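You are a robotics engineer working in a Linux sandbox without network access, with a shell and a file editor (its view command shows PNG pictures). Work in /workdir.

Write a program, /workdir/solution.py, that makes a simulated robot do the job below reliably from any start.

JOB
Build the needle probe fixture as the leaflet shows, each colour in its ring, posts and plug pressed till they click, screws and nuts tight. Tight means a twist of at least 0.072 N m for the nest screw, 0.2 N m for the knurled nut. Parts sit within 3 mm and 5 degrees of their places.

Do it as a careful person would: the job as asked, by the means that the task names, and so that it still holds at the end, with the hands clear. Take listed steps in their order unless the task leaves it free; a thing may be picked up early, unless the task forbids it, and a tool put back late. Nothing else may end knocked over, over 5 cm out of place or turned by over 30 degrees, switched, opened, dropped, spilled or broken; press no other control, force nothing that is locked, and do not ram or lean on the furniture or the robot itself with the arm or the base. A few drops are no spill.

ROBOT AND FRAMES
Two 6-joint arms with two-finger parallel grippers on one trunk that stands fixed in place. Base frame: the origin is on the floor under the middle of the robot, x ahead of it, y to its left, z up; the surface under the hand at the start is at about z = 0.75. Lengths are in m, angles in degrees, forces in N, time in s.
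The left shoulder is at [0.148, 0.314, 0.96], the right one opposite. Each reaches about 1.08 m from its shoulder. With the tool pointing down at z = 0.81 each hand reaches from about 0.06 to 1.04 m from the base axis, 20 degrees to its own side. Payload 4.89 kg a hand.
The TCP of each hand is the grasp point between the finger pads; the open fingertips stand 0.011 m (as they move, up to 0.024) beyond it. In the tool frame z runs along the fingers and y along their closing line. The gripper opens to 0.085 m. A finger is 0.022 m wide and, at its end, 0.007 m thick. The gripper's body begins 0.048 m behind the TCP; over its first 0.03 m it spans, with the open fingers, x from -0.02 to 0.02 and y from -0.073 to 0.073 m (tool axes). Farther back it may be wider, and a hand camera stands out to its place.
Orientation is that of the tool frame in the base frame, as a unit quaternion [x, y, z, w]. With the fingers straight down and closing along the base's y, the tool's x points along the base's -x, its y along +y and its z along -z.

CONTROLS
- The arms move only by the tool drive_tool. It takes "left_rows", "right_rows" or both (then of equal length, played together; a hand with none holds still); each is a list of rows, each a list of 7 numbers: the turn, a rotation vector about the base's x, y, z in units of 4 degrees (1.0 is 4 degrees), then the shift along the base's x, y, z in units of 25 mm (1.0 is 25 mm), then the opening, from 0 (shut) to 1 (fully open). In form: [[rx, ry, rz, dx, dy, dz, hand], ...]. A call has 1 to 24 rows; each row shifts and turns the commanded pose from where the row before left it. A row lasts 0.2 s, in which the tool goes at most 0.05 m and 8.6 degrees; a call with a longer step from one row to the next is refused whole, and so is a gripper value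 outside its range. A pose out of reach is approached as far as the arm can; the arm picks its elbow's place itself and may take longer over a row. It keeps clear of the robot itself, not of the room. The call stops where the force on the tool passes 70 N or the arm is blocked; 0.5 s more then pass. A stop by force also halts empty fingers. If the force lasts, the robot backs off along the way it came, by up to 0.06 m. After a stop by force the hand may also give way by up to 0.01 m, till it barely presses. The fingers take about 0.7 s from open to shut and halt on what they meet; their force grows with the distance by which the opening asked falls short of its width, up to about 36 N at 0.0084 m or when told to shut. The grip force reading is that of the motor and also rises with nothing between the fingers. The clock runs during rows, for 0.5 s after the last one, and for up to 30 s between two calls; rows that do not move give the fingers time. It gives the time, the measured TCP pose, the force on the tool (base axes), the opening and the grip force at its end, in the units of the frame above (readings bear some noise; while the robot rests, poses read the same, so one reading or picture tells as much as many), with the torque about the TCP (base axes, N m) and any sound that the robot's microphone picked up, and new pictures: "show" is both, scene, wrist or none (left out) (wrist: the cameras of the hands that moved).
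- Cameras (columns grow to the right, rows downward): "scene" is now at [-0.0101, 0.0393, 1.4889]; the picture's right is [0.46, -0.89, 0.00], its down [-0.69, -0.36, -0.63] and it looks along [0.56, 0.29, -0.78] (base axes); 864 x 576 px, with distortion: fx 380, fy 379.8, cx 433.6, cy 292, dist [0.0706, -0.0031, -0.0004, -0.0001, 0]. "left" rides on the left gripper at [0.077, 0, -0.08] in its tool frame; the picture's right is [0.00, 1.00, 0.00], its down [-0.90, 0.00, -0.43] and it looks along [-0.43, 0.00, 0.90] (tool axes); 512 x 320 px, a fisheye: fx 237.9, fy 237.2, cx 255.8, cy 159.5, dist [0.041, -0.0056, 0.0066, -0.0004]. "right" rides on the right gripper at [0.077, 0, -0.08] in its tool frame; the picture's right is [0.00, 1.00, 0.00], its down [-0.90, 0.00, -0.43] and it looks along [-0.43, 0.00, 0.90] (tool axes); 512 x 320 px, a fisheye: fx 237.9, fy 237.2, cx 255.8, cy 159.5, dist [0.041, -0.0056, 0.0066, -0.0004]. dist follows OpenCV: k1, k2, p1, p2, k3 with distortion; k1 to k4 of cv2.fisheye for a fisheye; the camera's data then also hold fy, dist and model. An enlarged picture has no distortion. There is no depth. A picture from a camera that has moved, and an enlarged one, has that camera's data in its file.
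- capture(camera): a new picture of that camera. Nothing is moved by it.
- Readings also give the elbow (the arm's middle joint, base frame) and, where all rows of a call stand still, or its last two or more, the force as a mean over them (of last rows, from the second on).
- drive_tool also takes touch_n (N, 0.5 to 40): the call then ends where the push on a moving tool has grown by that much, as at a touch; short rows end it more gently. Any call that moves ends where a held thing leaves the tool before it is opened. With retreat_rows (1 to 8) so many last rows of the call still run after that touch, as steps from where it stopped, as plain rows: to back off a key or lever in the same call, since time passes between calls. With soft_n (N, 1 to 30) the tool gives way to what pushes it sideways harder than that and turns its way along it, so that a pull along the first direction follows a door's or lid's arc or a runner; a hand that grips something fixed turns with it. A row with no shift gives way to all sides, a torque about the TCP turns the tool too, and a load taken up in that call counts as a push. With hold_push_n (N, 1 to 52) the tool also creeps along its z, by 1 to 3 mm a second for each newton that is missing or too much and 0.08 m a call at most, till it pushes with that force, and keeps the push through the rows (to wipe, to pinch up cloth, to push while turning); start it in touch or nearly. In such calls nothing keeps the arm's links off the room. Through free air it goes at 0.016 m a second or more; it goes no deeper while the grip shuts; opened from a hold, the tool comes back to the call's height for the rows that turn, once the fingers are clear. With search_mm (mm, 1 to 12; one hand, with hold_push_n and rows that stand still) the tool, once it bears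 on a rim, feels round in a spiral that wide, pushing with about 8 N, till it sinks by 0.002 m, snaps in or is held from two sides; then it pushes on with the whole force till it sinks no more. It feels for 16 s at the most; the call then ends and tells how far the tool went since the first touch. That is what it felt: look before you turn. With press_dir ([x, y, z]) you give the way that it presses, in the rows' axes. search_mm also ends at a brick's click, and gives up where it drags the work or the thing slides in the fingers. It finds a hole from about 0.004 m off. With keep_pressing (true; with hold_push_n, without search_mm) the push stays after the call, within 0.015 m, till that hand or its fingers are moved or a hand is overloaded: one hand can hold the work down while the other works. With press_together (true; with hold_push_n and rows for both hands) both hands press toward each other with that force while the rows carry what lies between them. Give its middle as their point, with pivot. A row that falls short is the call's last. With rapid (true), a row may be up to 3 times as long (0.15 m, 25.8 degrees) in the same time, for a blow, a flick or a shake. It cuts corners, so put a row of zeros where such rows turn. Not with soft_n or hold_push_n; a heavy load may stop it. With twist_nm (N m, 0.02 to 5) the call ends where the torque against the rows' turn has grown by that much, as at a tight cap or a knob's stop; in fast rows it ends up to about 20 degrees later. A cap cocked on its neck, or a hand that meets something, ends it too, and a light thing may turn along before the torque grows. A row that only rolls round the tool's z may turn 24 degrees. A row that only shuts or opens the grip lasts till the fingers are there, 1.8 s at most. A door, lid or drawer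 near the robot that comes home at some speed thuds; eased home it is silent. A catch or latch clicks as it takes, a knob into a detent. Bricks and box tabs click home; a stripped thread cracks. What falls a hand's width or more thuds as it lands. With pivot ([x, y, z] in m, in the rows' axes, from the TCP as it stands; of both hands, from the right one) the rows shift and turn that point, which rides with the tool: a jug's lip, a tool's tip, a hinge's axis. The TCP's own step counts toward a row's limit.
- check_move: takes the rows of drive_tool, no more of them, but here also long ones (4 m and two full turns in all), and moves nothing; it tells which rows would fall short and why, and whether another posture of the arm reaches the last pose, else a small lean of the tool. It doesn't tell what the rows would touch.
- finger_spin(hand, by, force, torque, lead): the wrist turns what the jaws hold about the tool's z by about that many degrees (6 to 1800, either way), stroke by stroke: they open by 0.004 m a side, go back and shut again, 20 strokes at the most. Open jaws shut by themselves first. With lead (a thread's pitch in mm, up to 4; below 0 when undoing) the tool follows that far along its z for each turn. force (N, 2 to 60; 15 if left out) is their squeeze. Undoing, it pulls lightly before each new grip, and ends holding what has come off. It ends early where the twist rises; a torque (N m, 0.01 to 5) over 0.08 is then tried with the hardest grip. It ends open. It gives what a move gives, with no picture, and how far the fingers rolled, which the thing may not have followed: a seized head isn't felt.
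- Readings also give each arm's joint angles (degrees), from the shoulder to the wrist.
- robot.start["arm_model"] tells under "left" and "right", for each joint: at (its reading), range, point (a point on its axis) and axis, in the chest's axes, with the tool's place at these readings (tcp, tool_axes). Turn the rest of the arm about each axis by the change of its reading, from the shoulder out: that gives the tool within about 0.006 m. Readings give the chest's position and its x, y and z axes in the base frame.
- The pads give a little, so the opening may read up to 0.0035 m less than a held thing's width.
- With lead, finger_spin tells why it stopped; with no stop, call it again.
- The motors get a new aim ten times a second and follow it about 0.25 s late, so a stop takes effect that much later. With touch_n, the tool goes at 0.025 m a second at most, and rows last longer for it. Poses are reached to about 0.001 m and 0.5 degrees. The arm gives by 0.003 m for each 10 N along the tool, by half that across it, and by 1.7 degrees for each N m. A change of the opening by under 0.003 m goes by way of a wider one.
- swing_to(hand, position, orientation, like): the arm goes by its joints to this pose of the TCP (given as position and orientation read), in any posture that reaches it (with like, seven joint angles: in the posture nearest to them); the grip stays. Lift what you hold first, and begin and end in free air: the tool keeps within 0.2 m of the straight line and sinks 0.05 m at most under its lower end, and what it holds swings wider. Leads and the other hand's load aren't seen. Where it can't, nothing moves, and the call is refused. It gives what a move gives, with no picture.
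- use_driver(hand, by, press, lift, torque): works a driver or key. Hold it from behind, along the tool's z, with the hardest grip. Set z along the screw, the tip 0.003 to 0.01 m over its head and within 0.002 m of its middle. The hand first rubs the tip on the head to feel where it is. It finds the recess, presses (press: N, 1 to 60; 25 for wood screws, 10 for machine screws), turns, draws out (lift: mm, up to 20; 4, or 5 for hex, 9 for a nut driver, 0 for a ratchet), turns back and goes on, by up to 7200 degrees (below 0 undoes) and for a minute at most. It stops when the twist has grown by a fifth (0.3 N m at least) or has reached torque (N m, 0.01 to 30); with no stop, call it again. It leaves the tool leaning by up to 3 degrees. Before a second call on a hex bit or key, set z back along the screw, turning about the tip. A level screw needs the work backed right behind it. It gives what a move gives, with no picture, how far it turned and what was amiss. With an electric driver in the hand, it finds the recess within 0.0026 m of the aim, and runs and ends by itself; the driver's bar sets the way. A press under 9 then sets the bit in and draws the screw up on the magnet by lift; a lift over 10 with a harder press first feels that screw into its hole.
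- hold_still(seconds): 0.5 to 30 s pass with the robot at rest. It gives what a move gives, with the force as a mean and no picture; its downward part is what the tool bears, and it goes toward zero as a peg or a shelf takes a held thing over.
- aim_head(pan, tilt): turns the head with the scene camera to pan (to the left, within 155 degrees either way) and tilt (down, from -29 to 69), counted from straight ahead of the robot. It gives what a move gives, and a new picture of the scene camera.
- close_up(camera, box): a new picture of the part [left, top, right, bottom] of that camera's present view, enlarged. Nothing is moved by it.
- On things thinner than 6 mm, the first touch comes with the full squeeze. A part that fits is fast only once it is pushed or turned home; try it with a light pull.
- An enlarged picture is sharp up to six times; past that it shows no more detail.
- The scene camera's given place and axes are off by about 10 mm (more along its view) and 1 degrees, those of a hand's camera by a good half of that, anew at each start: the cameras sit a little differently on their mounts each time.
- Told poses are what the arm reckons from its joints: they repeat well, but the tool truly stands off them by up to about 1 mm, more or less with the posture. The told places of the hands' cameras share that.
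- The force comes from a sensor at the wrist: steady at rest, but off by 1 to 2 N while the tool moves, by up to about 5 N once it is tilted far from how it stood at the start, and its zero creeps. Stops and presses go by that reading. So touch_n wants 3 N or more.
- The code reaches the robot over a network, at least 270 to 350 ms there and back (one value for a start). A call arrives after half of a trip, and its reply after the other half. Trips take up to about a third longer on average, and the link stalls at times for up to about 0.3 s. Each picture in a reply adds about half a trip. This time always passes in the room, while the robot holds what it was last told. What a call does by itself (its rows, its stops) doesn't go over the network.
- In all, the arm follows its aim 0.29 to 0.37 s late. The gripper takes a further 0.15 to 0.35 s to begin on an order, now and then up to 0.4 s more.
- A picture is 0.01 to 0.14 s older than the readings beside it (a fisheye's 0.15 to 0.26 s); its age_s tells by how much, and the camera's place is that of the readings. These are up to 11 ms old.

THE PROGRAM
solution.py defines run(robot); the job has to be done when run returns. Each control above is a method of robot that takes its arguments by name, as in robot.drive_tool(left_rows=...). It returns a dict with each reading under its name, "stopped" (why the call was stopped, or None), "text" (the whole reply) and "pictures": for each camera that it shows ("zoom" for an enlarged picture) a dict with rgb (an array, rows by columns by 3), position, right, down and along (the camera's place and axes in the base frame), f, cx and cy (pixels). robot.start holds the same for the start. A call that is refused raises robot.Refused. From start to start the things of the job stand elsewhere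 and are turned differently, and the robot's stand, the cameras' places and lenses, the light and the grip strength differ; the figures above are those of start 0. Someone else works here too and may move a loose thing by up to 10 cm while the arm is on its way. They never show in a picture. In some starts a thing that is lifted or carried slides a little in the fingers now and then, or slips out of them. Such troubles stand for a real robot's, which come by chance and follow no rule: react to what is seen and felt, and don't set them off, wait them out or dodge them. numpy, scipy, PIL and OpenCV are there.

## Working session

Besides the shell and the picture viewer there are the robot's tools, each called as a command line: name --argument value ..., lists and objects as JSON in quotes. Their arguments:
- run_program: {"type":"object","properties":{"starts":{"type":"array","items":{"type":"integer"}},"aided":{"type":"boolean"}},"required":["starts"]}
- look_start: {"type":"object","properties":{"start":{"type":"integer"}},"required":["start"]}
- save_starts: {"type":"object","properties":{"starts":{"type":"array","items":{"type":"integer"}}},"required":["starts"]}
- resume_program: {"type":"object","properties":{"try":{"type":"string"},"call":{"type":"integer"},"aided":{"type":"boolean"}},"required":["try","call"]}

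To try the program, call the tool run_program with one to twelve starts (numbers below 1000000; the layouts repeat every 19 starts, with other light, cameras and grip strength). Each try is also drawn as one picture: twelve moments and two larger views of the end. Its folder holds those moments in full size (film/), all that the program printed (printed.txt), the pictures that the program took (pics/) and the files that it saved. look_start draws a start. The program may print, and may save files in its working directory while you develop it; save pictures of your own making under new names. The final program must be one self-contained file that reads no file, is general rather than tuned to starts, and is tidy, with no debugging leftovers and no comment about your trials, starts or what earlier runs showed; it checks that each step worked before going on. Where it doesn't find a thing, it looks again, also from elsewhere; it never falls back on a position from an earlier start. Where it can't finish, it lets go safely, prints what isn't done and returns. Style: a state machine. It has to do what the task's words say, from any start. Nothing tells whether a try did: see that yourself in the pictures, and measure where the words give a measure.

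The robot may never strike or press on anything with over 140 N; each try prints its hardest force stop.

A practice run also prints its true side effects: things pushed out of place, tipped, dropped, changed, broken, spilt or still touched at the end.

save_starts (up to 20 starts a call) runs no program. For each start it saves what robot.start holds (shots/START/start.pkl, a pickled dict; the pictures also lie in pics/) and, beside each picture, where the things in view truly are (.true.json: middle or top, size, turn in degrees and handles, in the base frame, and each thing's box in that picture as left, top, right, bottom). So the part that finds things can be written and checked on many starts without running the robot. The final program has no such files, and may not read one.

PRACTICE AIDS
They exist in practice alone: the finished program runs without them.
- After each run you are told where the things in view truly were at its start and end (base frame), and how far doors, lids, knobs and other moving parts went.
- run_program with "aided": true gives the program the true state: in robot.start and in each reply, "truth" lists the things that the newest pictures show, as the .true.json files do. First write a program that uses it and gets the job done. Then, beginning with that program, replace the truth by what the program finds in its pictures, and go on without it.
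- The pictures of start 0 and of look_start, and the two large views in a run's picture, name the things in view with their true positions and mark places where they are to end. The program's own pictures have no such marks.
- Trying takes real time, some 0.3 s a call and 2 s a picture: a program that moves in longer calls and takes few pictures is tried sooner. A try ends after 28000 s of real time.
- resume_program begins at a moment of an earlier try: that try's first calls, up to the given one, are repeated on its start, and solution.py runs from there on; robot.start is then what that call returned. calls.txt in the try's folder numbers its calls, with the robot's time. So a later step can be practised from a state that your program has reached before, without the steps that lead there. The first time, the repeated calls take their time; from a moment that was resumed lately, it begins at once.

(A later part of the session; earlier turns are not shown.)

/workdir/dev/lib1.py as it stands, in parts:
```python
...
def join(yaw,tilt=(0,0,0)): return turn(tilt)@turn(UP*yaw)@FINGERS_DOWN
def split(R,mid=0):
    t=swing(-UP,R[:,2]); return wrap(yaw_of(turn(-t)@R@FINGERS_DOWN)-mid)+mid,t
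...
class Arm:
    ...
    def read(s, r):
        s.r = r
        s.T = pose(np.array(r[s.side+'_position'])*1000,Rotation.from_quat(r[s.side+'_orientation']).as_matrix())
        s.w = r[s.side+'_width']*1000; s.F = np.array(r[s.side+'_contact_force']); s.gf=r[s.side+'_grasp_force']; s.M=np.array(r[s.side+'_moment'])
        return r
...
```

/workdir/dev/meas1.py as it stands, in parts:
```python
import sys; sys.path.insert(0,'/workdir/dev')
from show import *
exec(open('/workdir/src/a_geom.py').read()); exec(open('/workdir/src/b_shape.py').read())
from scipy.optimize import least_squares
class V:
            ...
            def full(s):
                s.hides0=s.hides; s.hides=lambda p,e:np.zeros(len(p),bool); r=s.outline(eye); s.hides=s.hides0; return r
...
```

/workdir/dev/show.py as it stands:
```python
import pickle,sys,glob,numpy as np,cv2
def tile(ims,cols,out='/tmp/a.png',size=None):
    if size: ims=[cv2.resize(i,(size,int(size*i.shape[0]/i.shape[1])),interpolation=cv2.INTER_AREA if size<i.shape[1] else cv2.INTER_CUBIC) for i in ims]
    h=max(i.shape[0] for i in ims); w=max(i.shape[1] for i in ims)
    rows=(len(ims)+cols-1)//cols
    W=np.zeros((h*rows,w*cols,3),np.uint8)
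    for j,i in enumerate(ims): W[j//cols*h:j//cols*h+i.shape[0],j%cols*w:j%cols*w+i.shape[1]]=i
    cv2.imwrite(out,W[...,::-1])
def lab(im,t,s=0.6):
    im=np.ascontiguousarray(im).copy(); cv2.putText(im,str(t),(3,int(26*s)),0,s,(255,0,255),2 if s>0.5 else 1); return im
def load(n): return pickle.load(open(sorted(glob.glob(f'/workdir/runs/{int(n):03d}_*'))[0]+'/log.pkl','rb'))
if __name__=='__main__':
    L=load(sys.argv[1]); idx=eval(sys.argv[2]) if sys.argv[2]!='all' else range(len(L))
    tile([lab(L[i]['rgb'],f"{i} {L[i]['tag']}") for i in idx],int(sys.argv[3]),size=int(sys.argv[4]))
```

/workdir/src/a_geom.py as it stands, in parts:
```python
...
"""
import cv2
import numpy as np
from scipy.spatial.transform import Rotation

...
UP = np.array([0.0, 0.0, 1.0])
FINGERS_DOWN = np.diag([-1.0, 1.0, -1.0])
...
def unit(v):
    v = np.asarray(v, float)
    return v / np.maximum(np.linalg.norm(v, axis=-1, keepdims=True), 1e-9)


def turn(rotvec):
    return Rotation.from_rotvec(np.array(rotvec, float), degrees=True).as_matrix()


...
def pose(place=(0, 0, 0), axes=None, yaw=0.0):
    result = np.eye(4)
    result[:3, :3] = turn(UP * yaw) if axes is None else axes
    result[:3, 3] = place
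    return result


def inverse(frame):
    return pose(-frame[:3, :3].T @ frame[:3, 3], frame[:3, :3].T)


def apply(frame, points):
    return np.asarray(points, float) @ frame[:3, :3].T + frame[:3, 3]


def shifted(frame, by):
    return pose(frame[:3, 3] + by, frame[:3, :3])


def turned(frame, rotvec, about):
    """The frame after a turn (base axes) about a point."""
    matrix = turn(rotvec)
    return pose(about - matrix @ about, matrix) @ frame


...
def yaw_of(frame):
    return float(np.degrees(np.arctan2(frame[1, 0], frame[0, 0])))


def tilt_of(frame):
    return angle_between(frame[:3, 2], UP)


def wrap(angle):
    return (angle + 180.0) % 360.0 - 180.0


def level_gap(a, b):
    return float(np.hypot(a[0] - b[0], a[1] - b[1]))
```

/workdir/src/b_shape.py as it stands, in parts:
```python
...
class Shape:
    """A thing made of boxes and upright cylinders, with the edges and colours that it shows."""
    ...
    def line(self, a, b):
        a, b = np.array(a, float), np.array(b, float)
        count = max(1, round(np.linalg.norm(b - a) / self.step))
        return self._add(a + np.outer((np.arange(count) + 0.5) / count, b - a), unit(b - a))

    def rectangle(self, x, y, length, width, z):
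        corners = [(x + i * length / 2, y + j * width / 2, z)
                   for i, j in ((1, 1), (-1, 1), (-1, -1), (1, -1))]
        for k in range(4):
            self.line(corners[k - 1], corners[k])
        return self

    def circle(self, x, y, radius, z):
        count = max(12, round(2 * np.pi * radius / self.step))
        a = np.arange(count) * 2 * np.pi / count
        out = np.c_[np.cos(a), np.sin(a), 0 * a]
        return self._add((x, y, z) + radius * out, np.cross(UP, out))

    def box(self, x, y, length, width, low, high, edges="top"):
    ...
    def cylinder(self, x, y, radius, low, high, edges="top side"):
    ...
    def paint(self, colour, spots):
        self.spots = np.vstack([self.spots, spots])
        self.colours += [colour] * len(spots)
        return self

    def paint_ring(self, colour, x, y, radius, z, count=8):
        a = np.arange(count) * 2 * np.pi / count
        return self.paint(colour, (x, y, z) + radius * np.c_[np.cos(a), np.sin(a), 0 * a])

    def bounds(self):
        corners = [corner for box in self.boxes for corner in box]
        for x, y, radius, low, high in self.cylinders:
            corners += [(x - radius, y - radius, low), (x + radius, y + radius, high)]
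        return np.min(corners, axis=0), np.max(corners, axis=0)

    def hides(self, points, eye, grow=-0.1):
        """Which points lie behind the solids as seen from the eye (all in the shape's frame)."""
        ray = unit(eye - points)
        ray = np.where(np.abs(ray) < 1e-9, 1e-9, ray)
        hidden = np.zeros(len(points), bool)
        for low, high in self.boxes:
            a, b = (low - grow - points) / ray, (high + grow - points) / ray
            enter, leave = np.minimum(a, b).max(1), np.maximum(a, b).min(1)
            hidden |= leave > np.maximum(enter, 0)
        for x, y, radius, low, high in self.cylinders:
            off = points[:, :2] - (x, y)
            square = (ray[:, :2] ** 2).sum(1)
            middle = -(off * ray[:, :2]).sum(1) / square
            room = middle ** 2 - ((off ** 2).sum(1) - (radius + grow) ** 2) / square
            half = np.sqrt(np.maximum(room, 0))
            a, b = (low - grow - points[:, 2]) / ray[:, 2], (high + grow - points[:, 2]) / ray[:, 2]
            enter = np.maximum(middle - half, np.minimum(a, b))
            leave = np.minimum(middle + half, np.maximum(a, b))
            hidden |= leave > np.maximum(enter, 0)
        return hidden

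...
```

```bash
cd /workdir; ls runs | tail -4; for s in 19 38; do echo "#### $s"; grep -E "twist|pic|==" runs/*9_start$s/printed.txt | sed -e 's/cam-cmd \[[^]]*\] \[[^]]*\]//' | cut -c1-200 | tail -n 26; done; grep -v '^$' runs/*9_start38/printed.txt | tail -n 9
```

```text
009_start0
009_start19
009_start38
009_start57
#### 19
== sleeve 59
   pic 6 sleeve  [([0.68, 0.265, 0.778], 104.0, 0, [0.763, 0.793]), ([0.457, 0.565, 0.873], 163.0, 0, [0.858, 0.888])]
   pic 7 sleeve  [([0.68, 0.265, 0.778], 104.0, 0, [0.763, 0.793]), ([0.68, 0.435, 0.778], 163.0, 0, [0.763, 0.793])]
== bridge 82
   pic 8 bridge  [([0.45, 0.455, 0.756], 24.0, 0, [0.75, 0.762])]
   pic 9 bridge  [([0.45, 0.455, 0.756], 24.0, 0, [0.75, 0.762])]
== nut 100
   pic 10 nut  [([0.488, 0.279, 0.878], -1.0, 0, [0.871, 0.885]), ([0.783, 0.0, 0.757], 26.0, 0, [0.75, 0.764])]
   pic 11 nut  [([0.68, 0.265, 0.827], 0.0, 1, [0.819, 0.834])]
   pic 12 nut  [([0.68, 0.265, 0.816], 29.0, 0, [0.809, 0.823]), ([0.783, 0.0, 0.757], 26.0, 0, [0.75, 0.764])]
   pic 13 nut  [([0.68, 0.265, 0.813], -150.0, 0, [0.806, 0.82]), ([0.783, 0.0, 0.757], 26.0, 0, [0.75, 0.764])]
315.7 finger_spin [679.6 264.8 838.9] e[ 0.   0.3 -1.1] w37.3 g0.1 F[-1.  -0.3  0.7] M[ 0.03 -0.14  0.01] STOP:the twist at the wrist rose to the torque asked for ['fingers rolled: 319.0', 'strokes: 4
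   pic 14 nut  [([0.68, 0.265, 0.812], -149.0, 0, [0.805, 0.819]), ([0.783, 0.0, 0.757], 26.0, 0, [0.75, 0.764])]
   pic 15 nut  [([0.68, 0.265, 0.812], -149.0, 0, [0.805, 0.819]), ([0.783, 0.0, 0.757], 26.0, 0, [0.75, 0.764])]
== white needle 365
   pic 16 white needle  [([0.541, 0.183, 0.859], -81.0, 0, [0.832, 0.887])]
   pic 17 white needle  [([0.675, 0.285, 0.774], 156.0, 102, [0.761, 0.788])]
== black needle 393
   pic 18 black needle  [([0.557, 0.077, 0.859], -81.0, 1, [0.832, 0.886])]
   pic 19 black needle  [([0.694, 0.36, 0.779], 176.0, 90, [0.771, 0.786])]
== plug 428
   pic 20 plug  []
   pic 21 plug  []
== red bind 496
   pic 22 red bind  []
   pic 23 red bind  []
#### 38
== sleeve 62
   pic 6 sleeve  [([0.681, 0.265, 0.778], 103.0, 0, [0.763, 0.793]), ([0.458, 0.565, 0.872], 163.0, 1, [0.857, 0.887])]
   pic 7 sleeve  [([0.681, 0.265, 0.778], 103.0, 0, [0.763, 0.793]), ([0.681, 0.435, 0.778], 163.0, 0, [0.763, 0.793])]
== bridge 85
   pic 8 bridge  [([0.45, 0.455, 0.884], 24.0, 0, [0.878, 0.89])]
   pic 9 bridge  [([0.68, 0.35, 0.799], -90.0, 0, [0.793, 0.805])]
== nut 109
   pic 10 nut  [([0.489, 0.279, 0.878], 2.0, 1, [0.87, 0.885]), ([0.783, 0.0, 0.757], 26.0, 0, [0.75, 0.764])]
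   pic 11 nut  [([0.68, 0.265, 0.819], 1.0, 0, [0.812, 0.826]), ([0.783, 0.0, 0.757], 26.0, 0, [0.75, 0.764])]
   pic 12 nut  [([0.68, 0.265, 0.816], 31.0, 0, [0.809, 0.823]), ([0.783, 0.0, 0.757], 26.0, 0, [0.75, 0.764])]
   pic 13 nut  [([0.68, 0.265, 0.813], -149.0, 0, [0.806, 0.82]), ([0.783, 0.0, 0.757], 26.0, 0, [0.75, 0.764])]
307.9 finger_spin [679.9 264.4 836.8] e[-0.1  0.  -0.3] w35.9 g0.1 F[-0.5  0.3  0. ] M[-0.05 -0.06 -0.02] STOP:the twist at the wrist rose to the torque asked for ['fingers rolled: 240.0', 'strokes: 4
   pic 14 nut  [([0.68, 0.265, 0.812], -21.0, 0, [0.805, 0.819]), ([0.783, 0.0, 0.757], 26.0, 0, [0.75, 0.764])]
   pic 15 nut  [([0.68, 0.265, 0.812], -21.0, 0, [0.805, 0.819]), ([0.783, 0.0, 0.757], 26.0, 0, [0.75, 0.764])]
== white needle 425
   pic 16 white needle  [([0.54, 0.183, 0.859], -81.0, 0, [0.832, 0.886])]
   pic 17 white needle  [([0.664, 0.311, 0.8], -90.0, 0, [0.773, 0.827])]
== black needle 459
   pic 18 black needle  [([0.557, 0.077, 0.859], -81.0, 1, [0.832, 0.887])]
   pic 19 black needle  [([0.696, 0.389, 0.8], -90.0, 0, [0.773, 0.827])]
== plug 491
   pic 20 plug  []
   pic 21 plug  []
== red bind 557
   pic 22 red bind  [([0.728, 0.031, 0.874], 149.0, 1, [0.859, 0.89])]
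   pic 23 red bind  [([0.628, 0.412, 0.77], 146.0, 0, [0.755, 0.785])]
417.9 go [628.  411.6 795.4] e[ 0.4 -0.3  3.1] w14.4 g42.9 F[0.8 0.9 6.5] M[ 0.04 -0.14  0.03]  
419.2 go [628.  411.6 795.3] e[ 0.4 -0.3  5. ] w14.4 g42.8 F[ 0.9 -1.9 11. ] M[-0.01 -0.11  0.01]  
420.6 go [628.  411.5 795.3] e[ 0.4 -0.4  7. ] w14.4 g42.6 F[-1.7  0.4 16.6] M[-0.02 -0.02  0.02]  
422.0 go [627.9 411.6 795.3] e[ 0.3 -0.3  9. ] w14.4 g42.7 F[-1.6 -2.1 20.2] M[-0.06  0.01  0.02]  
423.1 go [628.  411.5 795.3] e[ 0.4 -0.4  1. ] w14.4 g42.7 F[2.1 0.8 1.4] M[ 0.03 -0.16  0.02]  
424.7 still [627.1 411.8 794.8] e[-0.5 -0.1  0.5] w22.0 g0.0 F[-0.4  0.3  0. ] M[-0.03 -0.05 -0.01]  
426.2 go [627.  411.9 900.6] e[-0.6  0.   0.6] w22.0 g0.0 F[-0.5  0.3 -0.2] M[-0.04 -0.06 -0.02]  
   pic 23 red bind cam-cmd [-0.45  0.13  0.45] [-0.09  0.07 -0.07] [([0.628, 0.412, 0.77], 146.0, 0, [0.755, 0.785])]
 real 624.2824585437775
```

```bash
cd /workdir; f(){ sed -n "/== $2/,/== $3/p" runs/009_start$1/printed.txt | grep -v pic | sed -e 's/STOP:.*\(\[.fingers\|\[.stopped\)/\1/' | cut -c1-${5:-330} | sed -n "$4"; }; f 19 bridge nut 2,8p; echo; f 57 bridge nut 4,8p; echo; f 0 nut white '10,16p'; echo; f 19 nut white '10,11p'; echo; f 0 plug red '5p;10,15p' 120;  f 19 plug red '5p;12,14p' 120; f 0 white black '10,11p' 120; f 0 target sleeve '5p;10p' 120; grep -h heard runs/009*/printed.txt | grep -o "heard[^']*" | sort | uniq -c
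```

```text
96.3 go [449.8 454.6 899.8] e[-0.3 -0.1 -0.2] w69.9 g0.0 F[ 0.4 -0.4  0.4] M[0.06 0.06 0.02]  
97.8 go [450.4 455.  787.3] e[0.3 0.3 0.5] w69.9 g0.1 F[-0.1 -0.9  0.9] M[ 0.11 -0.01  0.  ]  
99.4 go [450.1 454.8 772. ] e[0.  0.1 0.2] w69.9 g0.1 F[-0.5 -0.5  0.6] M[ 0.05 -0.07  0.02]  
101.5 still [450.1 454.8 772.1] e[0.  0.1 0.3] w55.9 g29.6 F[-0.2  0.4  1. ] M[-0.05 -0.09  0.01]  
103.7 go [449.9 454.7 900.7] e[-0.2 -0.   0.7] w0.0 g20.6 F[-0.1 -0.2  0.1] M[ 0.03 -0.01  0.01] ['stopped in row 4 (left hand): the held thing left the tool; the commanded pose is now the measured one']
108.2 go [679.3 350.  900.9] e[-0.4  0.1  0.9] w0.0 g21.5 F[-0.1 -0.3  0.6] M[ 0.03 -0.01  0.01]  
109.9 go [679.5 350.  847.4] e[-0.2  0.1  0.6] w0.0 g20.8 F[ 0.1 -0.2  1. ] M[0.02 0.   0.02]  

100.0 go [449.5 455.2 772.4] e[-0.6  0.5  0.6] w70.5 g0.2 F[-1.   0.   1.5] M[-0.06 -0.09  0.  ]  
102.0 still [452.3 454.4 779.7] e[ 2.2 -0.3  7.9] w0.0 g34.6 F[ 2.3 -3.1 21. ] M[-0.29 -0.06  0.01]  
103.7 go [449.7 454.7 899.3] e[-0.4 -0.  -0.7] w0.0 g33.8 F[ 0.1  0.1 -0.6] M[-0.04  0.    0.  ]  
108.2 go [679.8 349.4 899.6] e[ 0.  -0.6 -0.4] w0.0 g33.9 F[ 0.   0.4 -0.8] M[-0.09  0.01  0.01]  
110.0 go [679.5 350.4 846.6] e[-0.2  0.4 -0.2] w0.0 g33.7 F[-0.5  0.  -0.3] M[-0.02 -0.06  0.02]  

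147.9 go [679.8 264.7 842.2] e[-0.1 -0.3  0.2] w24.0 g36.2 F[ 2.3 -0.8  0. ] M[ 0.12 -0.14 -0.02] ["stopped in row 12 (left hand): the force on the tool changed by as much as was asked; the commanded pose now lies on the row's line, as far along as the tool got"]
215.3 finger_spin [679.1 264.9 838.8] e[-0.7  0.2 -3.4] w36.0 g0.1 F[-0.9 -0.4  0.5] M[ 0.06 -0.13 -0.03]  ['fingers rolled: 1050.0', 'strokes: 7']
282.1 finger_spin [678.5 264.5 835.5] e[-0.6 -0.4 -3.3] w37.2 g0.1 F[-0.5 -0.5 -0.1] M[ 0.09 -0.05  0.  ]  ['fingers rolled: 900.0', 'strokes: 6']
321.1 finger_spin [679.2 265.3 835.2] e[ 0.7  0.8 -0.3] w37.2 g0.0 F[-1.  -0.4 -0.1] M[ 0.07 -0.13 -0.02] ['fingers rolled: 237.0', 'strokes: 4', 'stopped: the twist at the wrist rose to the torque asked for']
323.7 still [679.2 265.3 835.2] e[0. 0. 0.] w34.4 g0.0 F[-0.5 -0.5  0.3] M[ 0.08 -0.07 -0.02]  
325.2 go [678.9 265.  899.8] e[-0.3 -0.3 -0.2] w34.4 g0.1 F[-0.5 -0.6 -0.1] M[ 0.09 -0.06 -0.01]  
== white needle 443

137.2 go [680.4 265.1 848.5] e[0.5 0.1 6.5] w23.9 g30.1 F[ 0.2 -0.5  0.7] M[0.06 0.03 0.  ] ["stopped in row 9 (left hand): the force on the tool changed by as much as was asked; the commanded pose now lies on the row's line, as far along as the tool got"]
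213.3 finger_spin [680.1 264.2 843.5] e[-0.3 -0.9 -5. ] w37.3 g0.0 F[-0.5  0.3  0.7] M[-0.05 -0.06  0.02]  ['fingers rolled: 1050.0', 'strokes: 7']

386.5 still [526.6 280.9 785.6] e[0.  0.1 0.2] w32.0 g35.8 F[-0.5 -0.8  0. ] M[ 0.11 -0.07  0.  ]  
396.1 go [627.3 299.9 804.5] e[-0.5  0.   1.1] w32.0 g35.8 F[-3.6 -0.8  1.3] M[ 0.03  0.   -0.01]  
397.6 go [627.  300.3 803.4] e[-0.8  0.4  2. ] w32.0 g35.8 F[-4.4 -1.1  4.7] M[ 0.06  0.05 -0.03]  
399.1 go [627.2 300.  802.1] e[-0.6  0.1  2.7] w32.0 g36.1 F[-5.4 -0.9  6.6] M[ 0.03  0.02 -0.02]  
400.6 go [627.3 300.2 801.4] e[-0.5  0.3  4. ] w32.0 g36.0 F[-5.9 -1.2  8.6] M[ 0.06  0.04 -0.02]  
402.1 go [626.9 300.1 798.9] e[-0.9  0.2  3.5] w32.0 g35.9 F[-6.8  0.8  9.2] M[ 0.14  0.13 -0.03]  ['heard: snap']
403.6 go [626.9 300.  798.8] e[-0.9  0.1  5.4] w32.0 g35.4 F[-5.8  2.1 13. ] M[ 0.18  0.12 -0.02]  
375.0 still [526.6 280.7 785.6] e[ 0.  -0.1  0.2] w32.0 g30.3 F[-0.5  0.1  1.4] M[-0.01 -0.06  0.02]  
386.3 go [627.7 299.7 801.9] e[-0.1 -0.2  2.5] w32.0 g29.8 F[-2.6  0.4  8.3] M[-0.04 -0.02  0.03]  
387.6 go [627.6 299.7 801.2] e[-0.2 -0.2  3.8] w32.0 g30.0 F[-3.   0.4 10.9] M[-0.04  0.02  0.02]  
389.0 go [627.6 299.7 798.9] e[-0.2 -0.2  3.5] w32.0 g29.9 F[-2.5  0.1 10. ] M[0.03 0.   0.02]  ['heard: snap']
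344.5 go [663.3 310.9 858.2] e[-0.5 -0.   0.9] w12.4 g35.6 F[-2.4 -0.7  2.7] M[ 0.09  0.   -0.01]  
348.4 go [663.2 311.1 840.9] e[-0.6  0.2  8.6] w12.4 g36.2 F[-0.8 -0.6  0.5] M[ 0.09 -0.11  0.  ] ["stopped in row 14 (l
34.2 still [819.8 539.2 779.5] e[-0.  -0.6  0.2] w14.8 g36.3 F[-0.1 -0.5  0.3] M[ 0.05 -0.03  0.  ]  
45.8 go [680.  349.9 800.3] e[ 0.2 -0.1  4. ] w14.8 g35.9 F[-0.1 -0.4  0.8] M[ 0.02 -0.03  0.  ] ["stopped in row 12 (le
      8 heard: snap
```

```bash
cd /workdir
python3 - <<'EOF'
s=open('/workdir/src/b_shape.py').read()
s=s.replace('''    def hides(self''','''    def surface(self):
        """Points spread over all of the solids' faces."""
        def spread(low, high):
            return np.linspace(low, high, int((high - low) / 4) + 2)

        points = []
        for low, high in self.boxes:
            grid = np.stack(np.meshgrid(*map(spread, low, high)), -1).reshape(-1, 3)
            points.append(grid[((grid == low) | (grid == high)).any(1)])
        for x, y, radius, low, high in self.cylinders:
            points += [(x, y, z) + radius * compass(16) for z in spread(low, high)]
            points += [(x, y, z) + radius / 2 * compass(6) for z in (low, high)]
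        return np.vstack(points)

    def hides(self''')
s=s.replace('''        count = max(12, round(2 * np.pi * radius / self.step))
        a = np.arange(count) * 2 * np.pi / count
        out = np.c_[np.cos(a), np.sin(a), 0 * a]
''','''        out = compass(max(12, round(2 * np.pi * radius / self.step)))
''')
s=s.replace('''count=8):
        a = np.arange(count) * 2 * np.pi / count
        return self.paint(colour, (x, y, z) + radius * np.c_[np.cos(a), np.sin(a), 0 * a])''','''count=6):
        return self.paint(colour, (x, y, z) + radius * compass(count))''')
open('/workdir/src/b_shape.py','w').write(s)
s=open('/workdir/src/a_geom.py').read()
s=s.replace('''import cv2
''','''from collections import namedtuple
from enum import Enum, auto
from itertools import product

import cv2
''')
s+='''def compass(count):
    """Level directions, evenly spread."""
    a = np.arange(count) * 2 * np.pi / count
    return np.c_[np.cos(a), np.sin(a), 0 * a]


def corners_of(low, high):
    return np.array(list(product(*zip(low, high))), float)


'''
open('/workdir/src/a_geom.py','w').write(s)
EOF
cat > src/c_parts.py <<'EOF'
# ---------------------------------------------------------------- the gripper

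PAD_HALF = 11.0
Grip = namedtuple("Grip", "tool width cost")


def fingertip(opening):
    """How far the fingertips stand beyond the TCP."""
    return np.sqrt(57.15 ** 2 - (opening / 2 - 5.8) ** 2) - 32.85


def gripper_shape(opening):
    tip, half = fingertip(opening), opening / 2
    shape = Shape(4)
    for side in (-1, 1):
        shape.box(0, side * (half + 3.75), 2 * PAD_HALF, 7.5, tip - 38, tip, "")
        shape.box(0, side * (half + 13), 17, 12, tip - 40, tip - 9, "")
        shape.box(0, side * (half + 18), 39, 34, tip - 62, tip - 37, "")
    shape.box(0, 0, 40, 146, -95, -42, "").box(0, 0, 84, 84, -230, -68, "")
    return shape.box(68, 0, 56, 40, -115, -66, "")


def grip(width, height, yaw=0, x=0, pitch=0, along=0, depth=0, cost=0):
    """A grip in the part's frame.

    The part's point (x, 0, height) lies 'along' from the pads' middle line and 'depth'
    from their tips. With a pitch the hand leans to the side of its camera.
    """
    axes = turn(UP * yaw) @ turn((0, -pitch, 0)) @ FINGERS_DOWN
    place = np.array([x, 0, height]) - axes @ (along, 0, fingertip(width) - depth)
    return Grip(pose(place, axes), width, cost + abs(pitch) / 5 + abs(x) / 10)


def upright_grips(width, height, yaws=(0,), places=(0,), pitches=(0, 12, -12, 24, -24, 36, -36)):
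    """Grips from above whose lowest pad corner is at the given height."""
    return [grip(width, height + PAD_HALF * abs(np.sin(np.radians(pitch))) / 2, yaw, x, pitch,
                 np.sign(pitch) * PAD_HALF / 2)
            for yaw, x, pitch in product(yaws, places, pitches)]


def corner_grips(width, height, radius, yaws=(0,), pitches=(36, 45, 54, -45, -54, 126, 135, -135, -144)):
    """Slanted grips by the pads' corners, which can turn a part onto or off its side."""
    grips = []
    for yaw, pitch in product(yaws, pitches):
        sin, cos = np.sin(np.radians(pitch)), np.cos(np.radians(pitch))
        sunk = min(radius - 1.5, 8.0)
        along = -np.sign(sin * cos) * (PAD_HALF - sunk * abs(cos))
        grips.append(grip(width, height, yaw, 0, pitch, along, sunk * abs(sin), cost=4))
    return grips


# ---------------------------------------------------------------- the kit

class Kind:
    """A sort of part: its shape, the turn after which it looks the same, and how to hold it.

    'rests' are the turns from upright in which it can lie after a fall. A flat kind has none,
    but may lie aslant on something else.
    """

    def __init__(self, name, shape, symmetry, grips=(), rests=(), grid=1.2, flat=False):
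        self.name, self.shape, self.symmetry, self.grid, self.flat = name, shape, symmetry, grid, flat
        self.grips = sorted(grips, key=lambda option: option.cost)
        self.rests = [turn(rest) for rest in rests]
        self.surface = shape.surface()
        self.corners = corners_of(*shape.bounds())
        self.middle = shape.spots[np.array(shape.colours) == shape.colours[0]].mean(0)
        self.radius = float(np.linalg.norm(self.surface - self.middle, axis=1).max())

    def centre(self, frame):
        return apply(frame, self.middle)

    def attitudes(self, fallen=False):
        """Poses in which it rests on the plane z = 0, with its middle over the origin."""
        step = min(15.0, np.degrees(1.5 * self.grid / self.radius))
        poses = []
        for axes in self.rests if fallen else [np.eye(3)]:
            height = -((self.surface - self.middle) @ axes.T)[:, 2].min()
            span = self.symmetry if abs(axes[2, 2]) > 0.9 else 360
            for yaw in np.arange(0, span, step) if span != ROUND else [0]:
                turned_axes = turn(UP * yaw) @ axes
                poses.append(pose(UP * height - turned_axes @ self.middle, turned_axes))
        return poses

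    def alike(self, frame):
        """The poses that can't be told from this one."""
        if self.symmetry == ROUND and 30 < tilt_of(frame) < 150:
            frame = frame @ pose(yaw=np.degrees(np.arctan2(frame[2, 1], frame[2, 0])))
            return [frame, frame @ pose(yaw=180)]
        return [frame @ pose(yaw=yaw) for yaw in range(0, 360, self.symmetry)]


ROUND = 15
PLATE = 13.0
STUDS, SCREW_HOLES, DOWELS = (-85, 85), (-56, 56), (-26, 26)
POST_RINGS = {"black": (-26, -52), "red": (-62, -52)}
SOCKET = (50, -52)
PROBE_RINGS = [("black", -39, 16), ("green", -13, 16), ("red", 13, 16), ("yellow", 39, 16),
               ("red", -39, -16), ("yellow", -13, -16), ("green", 13, -16), ("white", 39, -16)]
BLOCK_SLOTS = [pose((x, y, 6)) for x, y in product((-54, -18, 18, 54), (-21, 21))]
ON_SIDE, ON_HEAD = (0, 90, 0), (0, 180, 0)


def make_base():
    shape = Shape(4).box(0, -7.5, 207.8, 124.8, 3, PLATE)
    shape.paint("pale", [(x, y, PLATE) for x, y in product((-95, 10, 95), (-60, 45))])
    for stud, hole, dowel in zip(STUDS, SCREW_HOLES, DOWELS):
        shape.cylinder(stud, 0, 4, PLATE, PLATE + 57, "side").circle(hole, 0, 3.1, PLATE)
        shape.cylinder(dowel, 0, 3, PLATE, PLATE + 6, "")
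    for colour, (x, y) in POST_RINGS.items():
        shape.circle(x, y, 10.4, PLATE).circle(x, y, 4.6, PLATE).paint_ring(colour, x, y, 7.5, PLATE)
    return Kind("base", shape.box(*SOCKET, 29.2, 13.2, PLATE, PLATE + 6.2, "top foot"), 360, grid=3, flat=True)


def make_block():
    shape = Shape(4).box(0, 0, 140, 72, 0, 38, "top side")
    shape.paint("black", [(x, y, 38) for x, y in product((-66, -36, 0, 36, 66), (-32, 0, 32))])
    return Kind("probe block", shape, 180, grid=3)


def make_nest():
    shape = Shape(3).box(0, 0, 130, 58, 0, 8, "side").rectangle(0, 0, 93.8, 58, 13)
    for side in (-1, 1):
        shape.box(side * 45.9, 0, 2, 58, 7, 13, "").box(0, side * 28, 93.8, 2, 7, 13, "")
        shape.line((side * 65, -29, 8), (side * 65, 29, 8))
        for y in (-29, 29):
            shape.line((side * 47, y, 8), (side * 65, y, 8))
        shape.circle(side * SCREW_HOLES[1], 0, 2.9, 7.7).circle(side * DOWELS[1], 0, 3.2, 7.5)
    shape.paint("pale", [(x, y, 8) for x, y in product((-58, -35, 0, 35, 58), (-19, 19))])
    grips = upright_grips(58, 2, places=(0, 16, -16, 32, -32), pitches=(0, 20, -20))
    return Kind("nest", shape, 180, grips, grid=3, flat=True)


def make_board():
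    shape = Shape(2.5).box(0, 0, 86, 50, 0, 1.7).box(0, 0, 19.8, 14.9, 1.7, 15.5, "top side foot")
    shape.box(-37, 0, 10, 16, 1.7, 8.6, "top side foot")
    for _, x, y in PROBE_RINGS:
        shape.circle(x, y, 2.7, 1.7)
    shape.paint("red", [(x, y, 1.7) for x, y in product((-31, -21, 21, 31), (-15, 15))])
    shape.paint_ring("black", 0, 0, 4, 15.5, 3).paint_ring("pale", -37, 0, 2.5, 8.6, 3)
    grips = upright_grips(15, 4.5, (0, 180)) + upright_grips(20, 4.5, (90, 270))
    return Kind("board", shape, 360, grips, grid=2.5, flat=True)


def make_bridge():
    shape = Shape(4).box(0, 0, 195.7, 55.9, 0, 12, "top side")
    shape.paint("blue", [(x, y, 12) for x, y in product((-88, -62, 62, 88), (-18, 18))])
    for x in STUDS:
        shape.circle(x, 0, 5.3, 12)
    for colour, x, y in PROBE_RINGS:
        shape.circle(x, y, 9.9, 12).circle(x, y, 4.3, 12).paint_ring(colour, x, y, 7.1, 12, 2)
    grips = upright_grips(56, 2, (0, 180), (0, 20, -20, 40, -40), (0, 20, -20))
    return Kind("bridge", shape, 360, grips, grid=3, flat=True)


def make_screw():
    shape = Shape(0.8).cylinder(0, 0, 4.4, 12, 15.1, "top side foot").cylinder(0, 0, 3.5, 15, 16, "top")
    shape.cylinder(0, 0, 2.45, 0, 12, "side").circle(0, 0, 2.1, 0)
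    shape.paint_ring("steel", 0, 0, 2, 15.5).paint("steel", [(0, 0, z) for z in (2, 4, 6, 8)])
    grips = [grip(8.8, 12.3, pitch=pitch, along=8.5) for pitch in (15, 25, 35)]
    grips += corner_grips(8.8, 13.8, 4.4, pitches=(28, 33, -140, -150))
    return Kind("screw", shape, ROUND, grips, [(0, 81, 0), ON_HEAD], grid=0.9)


def make_sleeve():
    shape = Shape(1.5).cylinder(0, 0, 9, 0, 30, "top side foot").circle(0, 0, 4.5, 30).circle(0, 0, 4.5, 0)
    shape.paint_ring("white", 0, 0, 7, 30).paint_ring("white", 0, 0, 6, 15).paint_ring("white", 0, 0, 6, 3)
    return Kind("sleeve", shape, ROUND, upright_grips(18, 15) + corner_grips(18, 21, 9), [ON_SIDE])


def make_nut():
    shape = Shape(1.5).cylinder(0, 0, 12.3, 4, 14, "top side foot").circle(0, 0, 4.4, 14)
    shape.cylinder(0, 0, 8, 0, 4, "side foot").circle(0, 0, 4.4, 0)
    shape.paint_ring("brass", 0, 0, 9.5, 13).paint_ring("brass", 0, 0, 10.5, 6)
    return Kind("nut", shape, ROUND, upright_grips(24, 3.5) + corner_grips(24, 9, 12), [ON_SIDE, ON_HEAD])


def make_post(colour):
    shape = Shape(1.2).cylinder(0, 0, 7.15, 8, 30, "top side foot").circle(0, 0, 2, 30)
    shape.cylinder(0, 0, 2.9, 0, 8, "side")
    shape.paint_ring(colour, 0, 0, 5.5, 28).paint_ring(colour, 0, 0, 5.5, 10)
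    grips = upright_grips(14.4, 14) + corner_grips(14.4, 22, 7.2)
    return Kind(colour + " post", shape, ROUND, grips, [ON_SIDE, ON_HEAD])


def make_plug():
    shape = Shape(1.5).box(0, 0, 31.7, 13.9, 6, 23.5, "top side foot").box(0, 0, 24, 8, 0, 6, "side foot")
    shape.paint("orange", corners_of((-13, -4.5, 8), (13, 4.5, 22)))
    grips = upright_grips(32, 10, (90,)) + upright_grips(14, 10)
    grips += corner_grips(32, 17, 7, (90,)) + corner_grips(14, 17, 16)
    return Kind("plug", shape, 180, grips, [(90, 0, 0), ON_SIDE, ON_HEAD])


def make_probe(colour):
    shape = Shape(1.2).cylinder(0, 0, 6.25, 32, 53.2, "top side foot").cylinder(0, 0, 2.4, 53, 54.2, "top")
    shape.cylinder(0, 0, 2.9, 14, 32, "side").cylinder(0, 0, 1.0, 0, 14, "side")
    shape.paint_ring(colour, 0, 0, 4.8, 51).paint_ring(colour, 0, 0, 4.8, 35)
    grips = upright_grips(12.5, 41, pitches=(0, 12, 24)) + [grip(12.5, 46, cost=2)]
    grips += corner_grips(12.5, 47.5, 6.2, pitches=(32, 38, 45, -45, -54))
    return Kind(colour + " probe", shape, ROUND, grips, [ON_SIDE, (0, 81, 0)])


BASE, BLOCK, NEST, BOARD, BRIDGE = make_base(), make_block(), make_nest(), make_board(), make_bridge()
SCREW, SLEEVE, NUT, PLUG = make_screw(), make_sleeve(), make_nut(), make_plug()
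POSTS = {colour: make_post(colour) for colour in POST_RINGS}
PROBES = {colour: make_probe(colour) for colour, _, _ in PROBE_RINGS}


EOF
cat > src/d_vision.py <<'EOF'
# ---------------------------------------------------------------- vision

Sighting = namedtuple("Sighting", "quality pose")
STANDING = (5, 5, 0, 0, 0, 8)
LEVEL = (20, 20, 20, 0, 0, 8)
FREE = (10, 10, 10, 15, 15, 15)
EDGE_BINS = 8


def ramp(value, zero, one):
    return np.clip((value - zero) / (one - zero), 0, 1)


def colour_maps(rgb):
    """How well each pixel fits each named colour, from 0 to 1."""
    smooth = cv2.GaussianBlur(rgb.astype(np.float32) / 255, (0, 0), 0.8)
    hue, strength, value = cv2.split(cv2.cvtColor(smooth, cv2.COLOR_RGB2HSV))

    def tint(middle, spread, weak, strong):
        near = ramp(np.abs(wrap(hue - middle)), spread + 6, spread)
        return near * ramp(strength, weak, strong) * ramp(value, 0.12, 0.22)

    warmth = (smooth[..., 0] - smooth[..., 2]) / (value + 0.05)
    steel = ramp(warmth, 0.22, 0.08) * ramp(strength * value, 0.42, 0.32)
    return {"red": tint(357, 14, 0.3, 0.5), "orange": tint(26, 9, 0.48, 0.62),
            "brass": tint(47, 12, 0.38, 0.52), "yellow": tint(53, 9, 0.42, 0.58),
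            "green": tint(135, 30, 0.25, 0.4), "blue": tint(220, 15, 0.35, 0.55),
            "black": ramp(value, 0.5, 0.36) * ramp(strength * value, 0.2, 0.12),
            "steel": steel, "pale": steel * ramp(value, 0.3, 0.42),
            "white": ramp(strength, 0.3, 0.18) * ramp(value, 0.35, 0.5),
            "wood": tint(42, 20, 0.0, 0.2) * ramp(strength, 0.66, 0.56) * ramp(value, 0.3, 0.4)
                    + ramp(smooth[..., :2].min(2), 0.96, 0.99)}


def edge_strength(across, along):
    """From 0 to 1, given the squared colour slopes across and along a supposed edge."""
    return across / (across + 40.0) * (across / (across + along + 1e-6)) ** 3


class Picture:
    """An enlarged picture from the hand's camera."""

    def __init__(self, data, mount_error, gripper):
        self.rgb = np.asarray(data["rgb"], np.uint8)
        self.size = np.array(self.rgb.shape[1::-1])
        self.focal, self.centre = data["f"], np.array([data["cx"], data["cy"]])
        self.told = told_camera(data)
        self.gripper = gripper
        self.colours = colour_maps(self.rgb)
        self.slopes, self.edge_maps = {}, {}
        self.correct(mount_error)

    def correct(self, mount_error):
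        self.camera = self.told @ mount_error
        self.eye = self.camera[:3, 3]

    def project(self, points):
        local = (points - self.eye) @ self.camera[:3, :3]
        return local[..., :2] / np.maximum(local[..., 2:], 1.0) * self.focal + self.centre

    def scale(self, point):
        """Pixels to the mm."""
        return self.focal / max((point - self.eye) @ self.camera[:3, 2], 50.0)

    def contains(self, pixels):
        return ((pixels > 2) & (pixels < self.size - 3)).all(-1)

    def cells(self, pixels):
        whole = np.clip(np.rint(pixels), 0, self.size - 1).astype(int)
        return whole[..., 1], whole[..., 0]

    def shows(self, points, screens=()):
        """Which points are in the picture and behind neither the gripper nor a (shape, pose)."""
        seen = self.contains(self.project(points))
        for shape, frame in (self.gripper, *screens):
            back = inverse(frame)
            seen[seen] = ~shape.hides(apply(back, points[seen]), apply(back, self.eye))
        return seen

    def colour_at(self, name, points, outside=0.0):
        pixels = self.project(points)
        return np.where(self.contains(pixels), self.colours[name][self.cells(pixels)], outside)

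    def slope(self, blur):
        blur = 0.7 * 2 ** (round(2 * np.log2(max(blur / 0.7, 1))) / 2)
        if blur not in self.slopes:
            smooth = cv2.GaussianBlur(self.rgb.astype(np.float32), (0, 0), blur)
            gain = np.hypot(blur, 1.0) / np.hypot(0.7, 1.0) / 8
            self.slopes[blur] = [cv2.Sobel(smooth, -1, dx, 1 - dx, scale=gain) for dx in (1, 0)]
        return self.slopes[blur]

    def edge_map(self, slack):
        """Edge strength by direction, spread over so many pixels."""
        slack = max(1, round(slack))
        if slack not in self.edge_maps:
            dx, dy = self.slope(slack / 3)
            xx, xy, yy = (dx * dx).sum(2), (dx * dy).sum(2), (dy * dy).sum(2)
            disc = cv2.getStructuringElement(cv2.MORPH_ELLIPSE, (2 * slack - 1,) * 2)
            maps = []
            for c, s, _ in compass(2 * EDGE_BINS)[:EDGE_BINS].tolist():
                across = np.maximum(c * c * xx + 2 * c * s * xy + s * s * yy, 0)
                spread = cv2.dilate(edge_strength(across / 3, (xx + yy - across) / 3), disc)
                maps.append(cv2.GaussianBlur(spread, (0, 0), slack / 2))
            self.edge_maps[slack] = np.array(maps)
        return self.edge_maps[slack]

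    def outline(self, shape, frame):
        """The shape's edges as points in the base frame, their pixels and their normals there."""
        points, tangents = shape.outline(apply(inverse(frame), self.eye))
        world = apply(frame, points)
        pixels = self.project(world)
        along = unit(self.project(apply(frame, points + 0.1 * tangents)) - pixels)
        return world, pixels, along[:, ::-1] * (-1, 1)

    def find_edges(self, pixels, normals, doubt):
        """For each pixel, how far along its normal the picture has an edge, and how surely."""
        pitch = max(0.5, doubt / 4)
        offsets = np.arange(-12, 13) * pitch
        grid = (pixels[:, None] + normals[:, None] * offsets[:, None]).astype(np.float32)
        dx, dy = (cv2.remap(part, grid, None, cv2.INTER_LINEAR) for part in self.slope(doubt / 3))
        nx, ny = normals[:, 0, None, None], normals[:, 1, None, None]
        across, along = ((dx * nx + dy * ny) ** 2).sum(2), ((dy * nx - dx * ny) ** 2).sum(2)
        size = np.sqrt(across)
        before, here, after = size[:, :-2], size[:, 1:-1], size[:, 2:]
        peak = (here >= before) & (here > after)
        bend = np.minimum(before - 2 * here + after, -1e-6)
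        offsets = offsets[1:-1] + peak * pitch * (before - after) / (2 * bend)
        sure = peak * edge_strength(across, along)[:, 1:-1] * np.exp(-0.5 * (offsets / doubt) ** 2)
        share = sure ** 2 * here
        return (share * offsets).sum(1) / (share.sum(1) + 1e-9), sure.max(1)

    def match(self, kind, frame, doubt, screens=()):
        """Visible edge points, the ways in which they'd move to the picture's edges, how far, how surely."""
        world, pixels, normals = self.outline(kind.shape, frame)
        seen = self.shows(world, screens)
        if not seen.any():
            return np.zeros((0, 3)), np.zeros((0, 3)), np.zeros(0), np.zeros(0)
        world, pixels, normals = world[seen], pixels[seen], normals[seen]
        offsets, sure = self.find_edges(pixels, normals, max(1.0, doubt * self.scale(kind.centre(frame))))
        inward = -(normals * (pixels - self.centre)).sum(1) / self.focal
        ways = np.c_[normals, inward] @ self.camera[:3, :3].T
        return world, ways, offsets * ((world - self.eye) @ self.camera[:3, 2]) / self.focal, sure


def told_camera(data):
    axes = Rotation.from_matrix(np.c_[data["right"], data["down"], data["along"]]).as_matrix()
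    return pose(1000 * np.asarray(data["position"]), axes)


def fit(pictures, kind, guess, freedom, doubt, screens=(), axes=np.eye(3)):
    """Draws a pose onto the pictures' edges.

    'freedom' is how far the guess may be off along and about the axes; 'doubt' is how far
    from the outline the edges are sought at first.
    """
    centre = kind.centre(guess)
    spread = np.kron(np.eye(2), axes) * np.array(freedom, float)
    change, frame = np.zeros(6), guess
    for reach in np.geomspace(doubt, 0.15, 12):
        normal, pull = np.eye(6), -change
        for picture in pictures:
            world, ways, gaps, sure = picture.match(kind, frame, reach, screens)
            rows = np.c_[ways, np.radians(np.cross(world - kind.centre(frame), ways))] @ spread
            weights = sure * (3000.0 if kind.flat else 500.0) / max(len(sure), 30)
            normal = normal + rows.T @ (rows * weights[:, None])
            pull = pull + rows.T @ (gaps * weights)
        change = change + np.linalg.solve(normal, pull)
        move = spread @ change
        frame = shifted(turned(guess, move[3:], centre), move[:3])
    return frame


def quality(picture, kind, frame, screens=(), share=0.7):
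    """From 0 to 1: how well the picture shows this kind at this pose; 'share' of it should be in view."""
    sure = picture.match(kind, frame, 0.3, screens)[3]
    whole = len(picture.outline(kind.shape, frame)[0])
    spots = apply(frame, kind.shape.spots)
    seen = picture.shows(spots, screens)
    if not seen.any():
        return 0.0
    fits = np.array([picture.colour_at(name, spot) for name, spot in zip(kind.shape.colours, spots)])
    return float(sure.sum() / max(len(sure), share * whole) * ramp(fits[seen].mean(), 0.15, 0.8))


def coloured_places(picture, kind, attitude, places):
    """The places at which the kind's colours fit in that attitude, and how well."""
    spots = apply(attitude, kind.shape.spots)
    missed = np.zeros(len(places))
    for name, spot in zip(kind.shape.colours, spots):
        missed = missed + 1 - picture.colour_at(name, places + spot, outside=0.5)
        keep = missed < 0.5 * len(spots)
        places, missed = places[keep], missed[keep]
    return places, 1 - missed / len(spots)


def guesses(picture, kind, attitudes, places):
    """Rough sightings from trying each attitude at each place, best first."""
    middles = places + kind.centre(attitudes[0])
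    inside = picture.contains(picture.project(middles))
    if not inside.any():
        return []
    scale = picture.scale(middles[inside].mean(0))
    window = np.ones((1 + 2 * round(min(kind.radius / 5, 14) * scale),) * 2, np.uint8)
    near_colour = cv2.dilate(picture.colours[kind.shape.colours[0]], window)
    places = places[inside & (near_colour[picture.cells(picture.project(middles))] > 0.5)]
    edges = picture.edge_map(kind.grid * scale * 0.7)
    found = []
    for attitude in attitudes:
        fitting, colour = coloured_places(picture, kind, attitude, places)
        tiles = np.floor(fitting[:, :2] / max(25, kind.radius)) @ (1, 1000)
        for tile in np.unique(tiles):
            here = fitting[tiles == tile]
            world, _, normals = picture.outline(kind.shape, shifted(attitude, here.mean(0)))
            some = np.linspace(0, len(world) - 1, min(len(world), 70)).astype(int)
            bins = np.rint(np.arctan2(normals[some, 1], normals[some, 0]) / np.pi * EDGE_BINS).astype(int)
            pixels = picture.project(here[:, None] + world[some] - here.mean(0))
            strength = np.where(picture.contains(pixels), edges[(bins % EDGE_BINS, *picture.cells(pixels))], 0.2)
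            scores = strength.mean(1) * (0.5 + colour[tiles == tile])
            found.append(Sighting(scores.max(), shifted(attitude, here[scores.argmax()])))
    return best_first(found)


def best_first(sightings):
    return sorted(sightings, key=lambda sighting: -sighting.quality)


def detect(picture, kind, places, screens=(), fallen=False, freedom=None, most=4):
    """Sightings of a kind that rests at one of the places, best first."""
    freedom = freedom or (FREE if kind.flat else (5, 5, 1, 6, 6, 10) if fallen else STANDING)
    tried, found = [], []
    for guess in guesses(picture, kind, kind.attitudes(fallen), places):
        spots = apply(guess.pose, kind.shape.spots)
        if any(np.abs(spots - other).max() < 3 * kind.grid + kind.radius / 10 for other in tried):
            continue
        if picture.shows(spots, screens).mean() < 0.3:
            continue
        tried.append(spots)
        frame = fit([picture], kind, guess.pose, freedom, kind.grid, screens)
        found.append(Sighting(quality(picture, kind, frame, screens), frame))
        if len(tried) == most:
            break
    return best_first(found)


def grid_around(point, radius, step, height):
    offsets = np.arange(-int(radius / step), int(radius / step) + 1) * step
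    x, y = np.meshgrid(point[0] + offsets, point[1] + offsets)
    return np.c_[x.ravel(), y.ravel(), np.full(x.size, height)]


def calibrate(pictures, frames, plate_height):
    """The camera's mounting error and the base's pose, from the base as fitted in each picture."""
    marks = apply(np.eye(4), BASE.shape.points[::5])
    targets = [picture.project(apply(frame, marks)) for picture, frame in zip(pictures, frames)]

    def unpack(values):
        return (pose(values[:3], turn(values[3:6])),
                pose((values[6], values[7], plate_height - PLATE), yaw=values[8]))

    def misses(values):
        mount_error, base = unpack(values)
        for picture in pictures:
            picture.correct(mount_error)
        return np.concatenate([(picture.project(apply(base, marks)) - target).ravel()
                               for picture, target in zip(pictures, targets)])

    start = np.r_[np.zeros(6), frames[0][:2, 3], yaw_of(frames[0])]
    result = least_squares(misses, start, loss="soft_l1", diff_step=None)
    return (*unpack(result.x), float(np.abs(misses(result.x)).mean()))


EOF
sed -i 's/^from scipy.spatial.transform/from scipy.optimize import least_squares\nfrom scipy.spatial.transform/' src/a_geom.py
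sed -i 's/marks = apply(np.eye(4), BASE.shape.points\[::5\])/marks = BASE.shape.points[::5]/; s/, diff_step=None//' src/d_vision.py
cat > dev/env.py <<'EOF'
import sys,glob,time; sys.path.insert(0,'/workdir/dev')
from show import *
for _f in sorted(glob.glob('/workdir/src/[a-z]_*.py')): exec(compile(open(_f).read(),_f,'exec'))
np.set_printoptions(suppress=True,precision=2,linewidth=200)
def mkpic(l,err=np.eye(4)): return Picture(l,err,(gripper_shape(l['w'] if l['w']>1 else l['w']*1000),pose(l['tcp']*1000,l['R'])))
def draw(p,items,s=1,screens=(),im=None):
    if im is None: im=cv2.resize(p.rgb,None,fx=s,fy=s,interpolation=cv2.INTER_CUBIC)
    for k,T,*t in items:
        w,px,n=p.outline(k.shape,T); px=px[p.shows(w,screens)]
        for u in px: cv2.circle(im,tuple((((u+.5)*s-.5)*16).round().astype(int).tolist()),10,(0,255,0),-1,cv2.LINE_AA,4)
        if t and len(px): cv2.putText(im,t[0],tuple((px.max(0)*s).astype(int).tolist()),0,0.45,(255,0,255),1)
    return im
def crop(p,k,T,size=200,screens=(),m=1.5):
    c=p.project(k.centre(T)); h=k.radius*p.scale(k.centre(T))*m; s=size/(2*h)
    M=np.array([[s,0,size/2-s*c[0]],[0,s,size/2-s*c[1]]]); im=cv2.warpAffine(p.rgb,M,(size,size),flags=cv2.INTER_CUBIC)
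    w,px,n=p.outline(k.shape,T); px=px[p.shows(w,screens)]
    for u in px: cv2.circle(im,tuple(((M@[*u,1])*16).round().astype(int).tolist()),8,(0,255,0),-1,cv2.LINE_AA,4)
    return im
EOF
cat > dev/v1.py <<'EOF'
from env import *
for s in (4,12,20,21,24,25):
    L=pickle.load(open(f'/workdir/runs/007_start{s}/log.pkl','rb')); P=[mkpic(l) for l in L]
    screens=[]; print('start',s)
    z=750
    for kind,n in ((BASE,1),(BLOCK,1),(BRIDGE,1),(NEST,1),(BOARD,1),(PLUG,1),(NUT,2),(SLEEVE,2),(POSTS['red'],1),(POSTS['black'],1),(SCREW,2)):
        t=time.time(); F=[]
        for p in P:
            pl=grid_around(p.eye+[250,0,0],300,kind.grid,z); pl=pl[(pl[:,0]>380)&(pl[:,0]<1000)]
            F+=detect(p,kind,pl,screens,freedom=LEVEL if kind is BLOCK else None)
        G=[]
        for f in best_first(F):
            if all(level_gap(f.pose[:,3],g.pose[:,3])>20 for g in G): G.append(f)
        if kind is BASE: z=G[0].pose[2,3]
        screens+=[(kind.shape,g.pose) for g in G[:n]]
        print(f'  {kind.name:11s} {time.time()-t:.1f}s',' '.join(('| ' if i==n else '')+f"{g.quality:.2f}@{g.pose[0,3]:.0f},{g.pose[1,3]:.0f}"+(f",{g.pose[2,3]:.0f} y{yaw_of(g.pose):.0f} t{tilt_of(g.pose):.0f}" if kind.flat and i<n else '') for i,g in enumerate(G[:n+1])))
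EOF
cd dev; time python3 v1.py
```

```text
start 4Traceback (most recent call last):
  File "/workdir/dev/v1.py", line 14, in <module>
    if kind is BASE: z=G[0].pose[2,3]
                       ~^^^
IndexError: list index out of range

real	0m46.669s
user	0m44.944s
sys	0m0.358s
```

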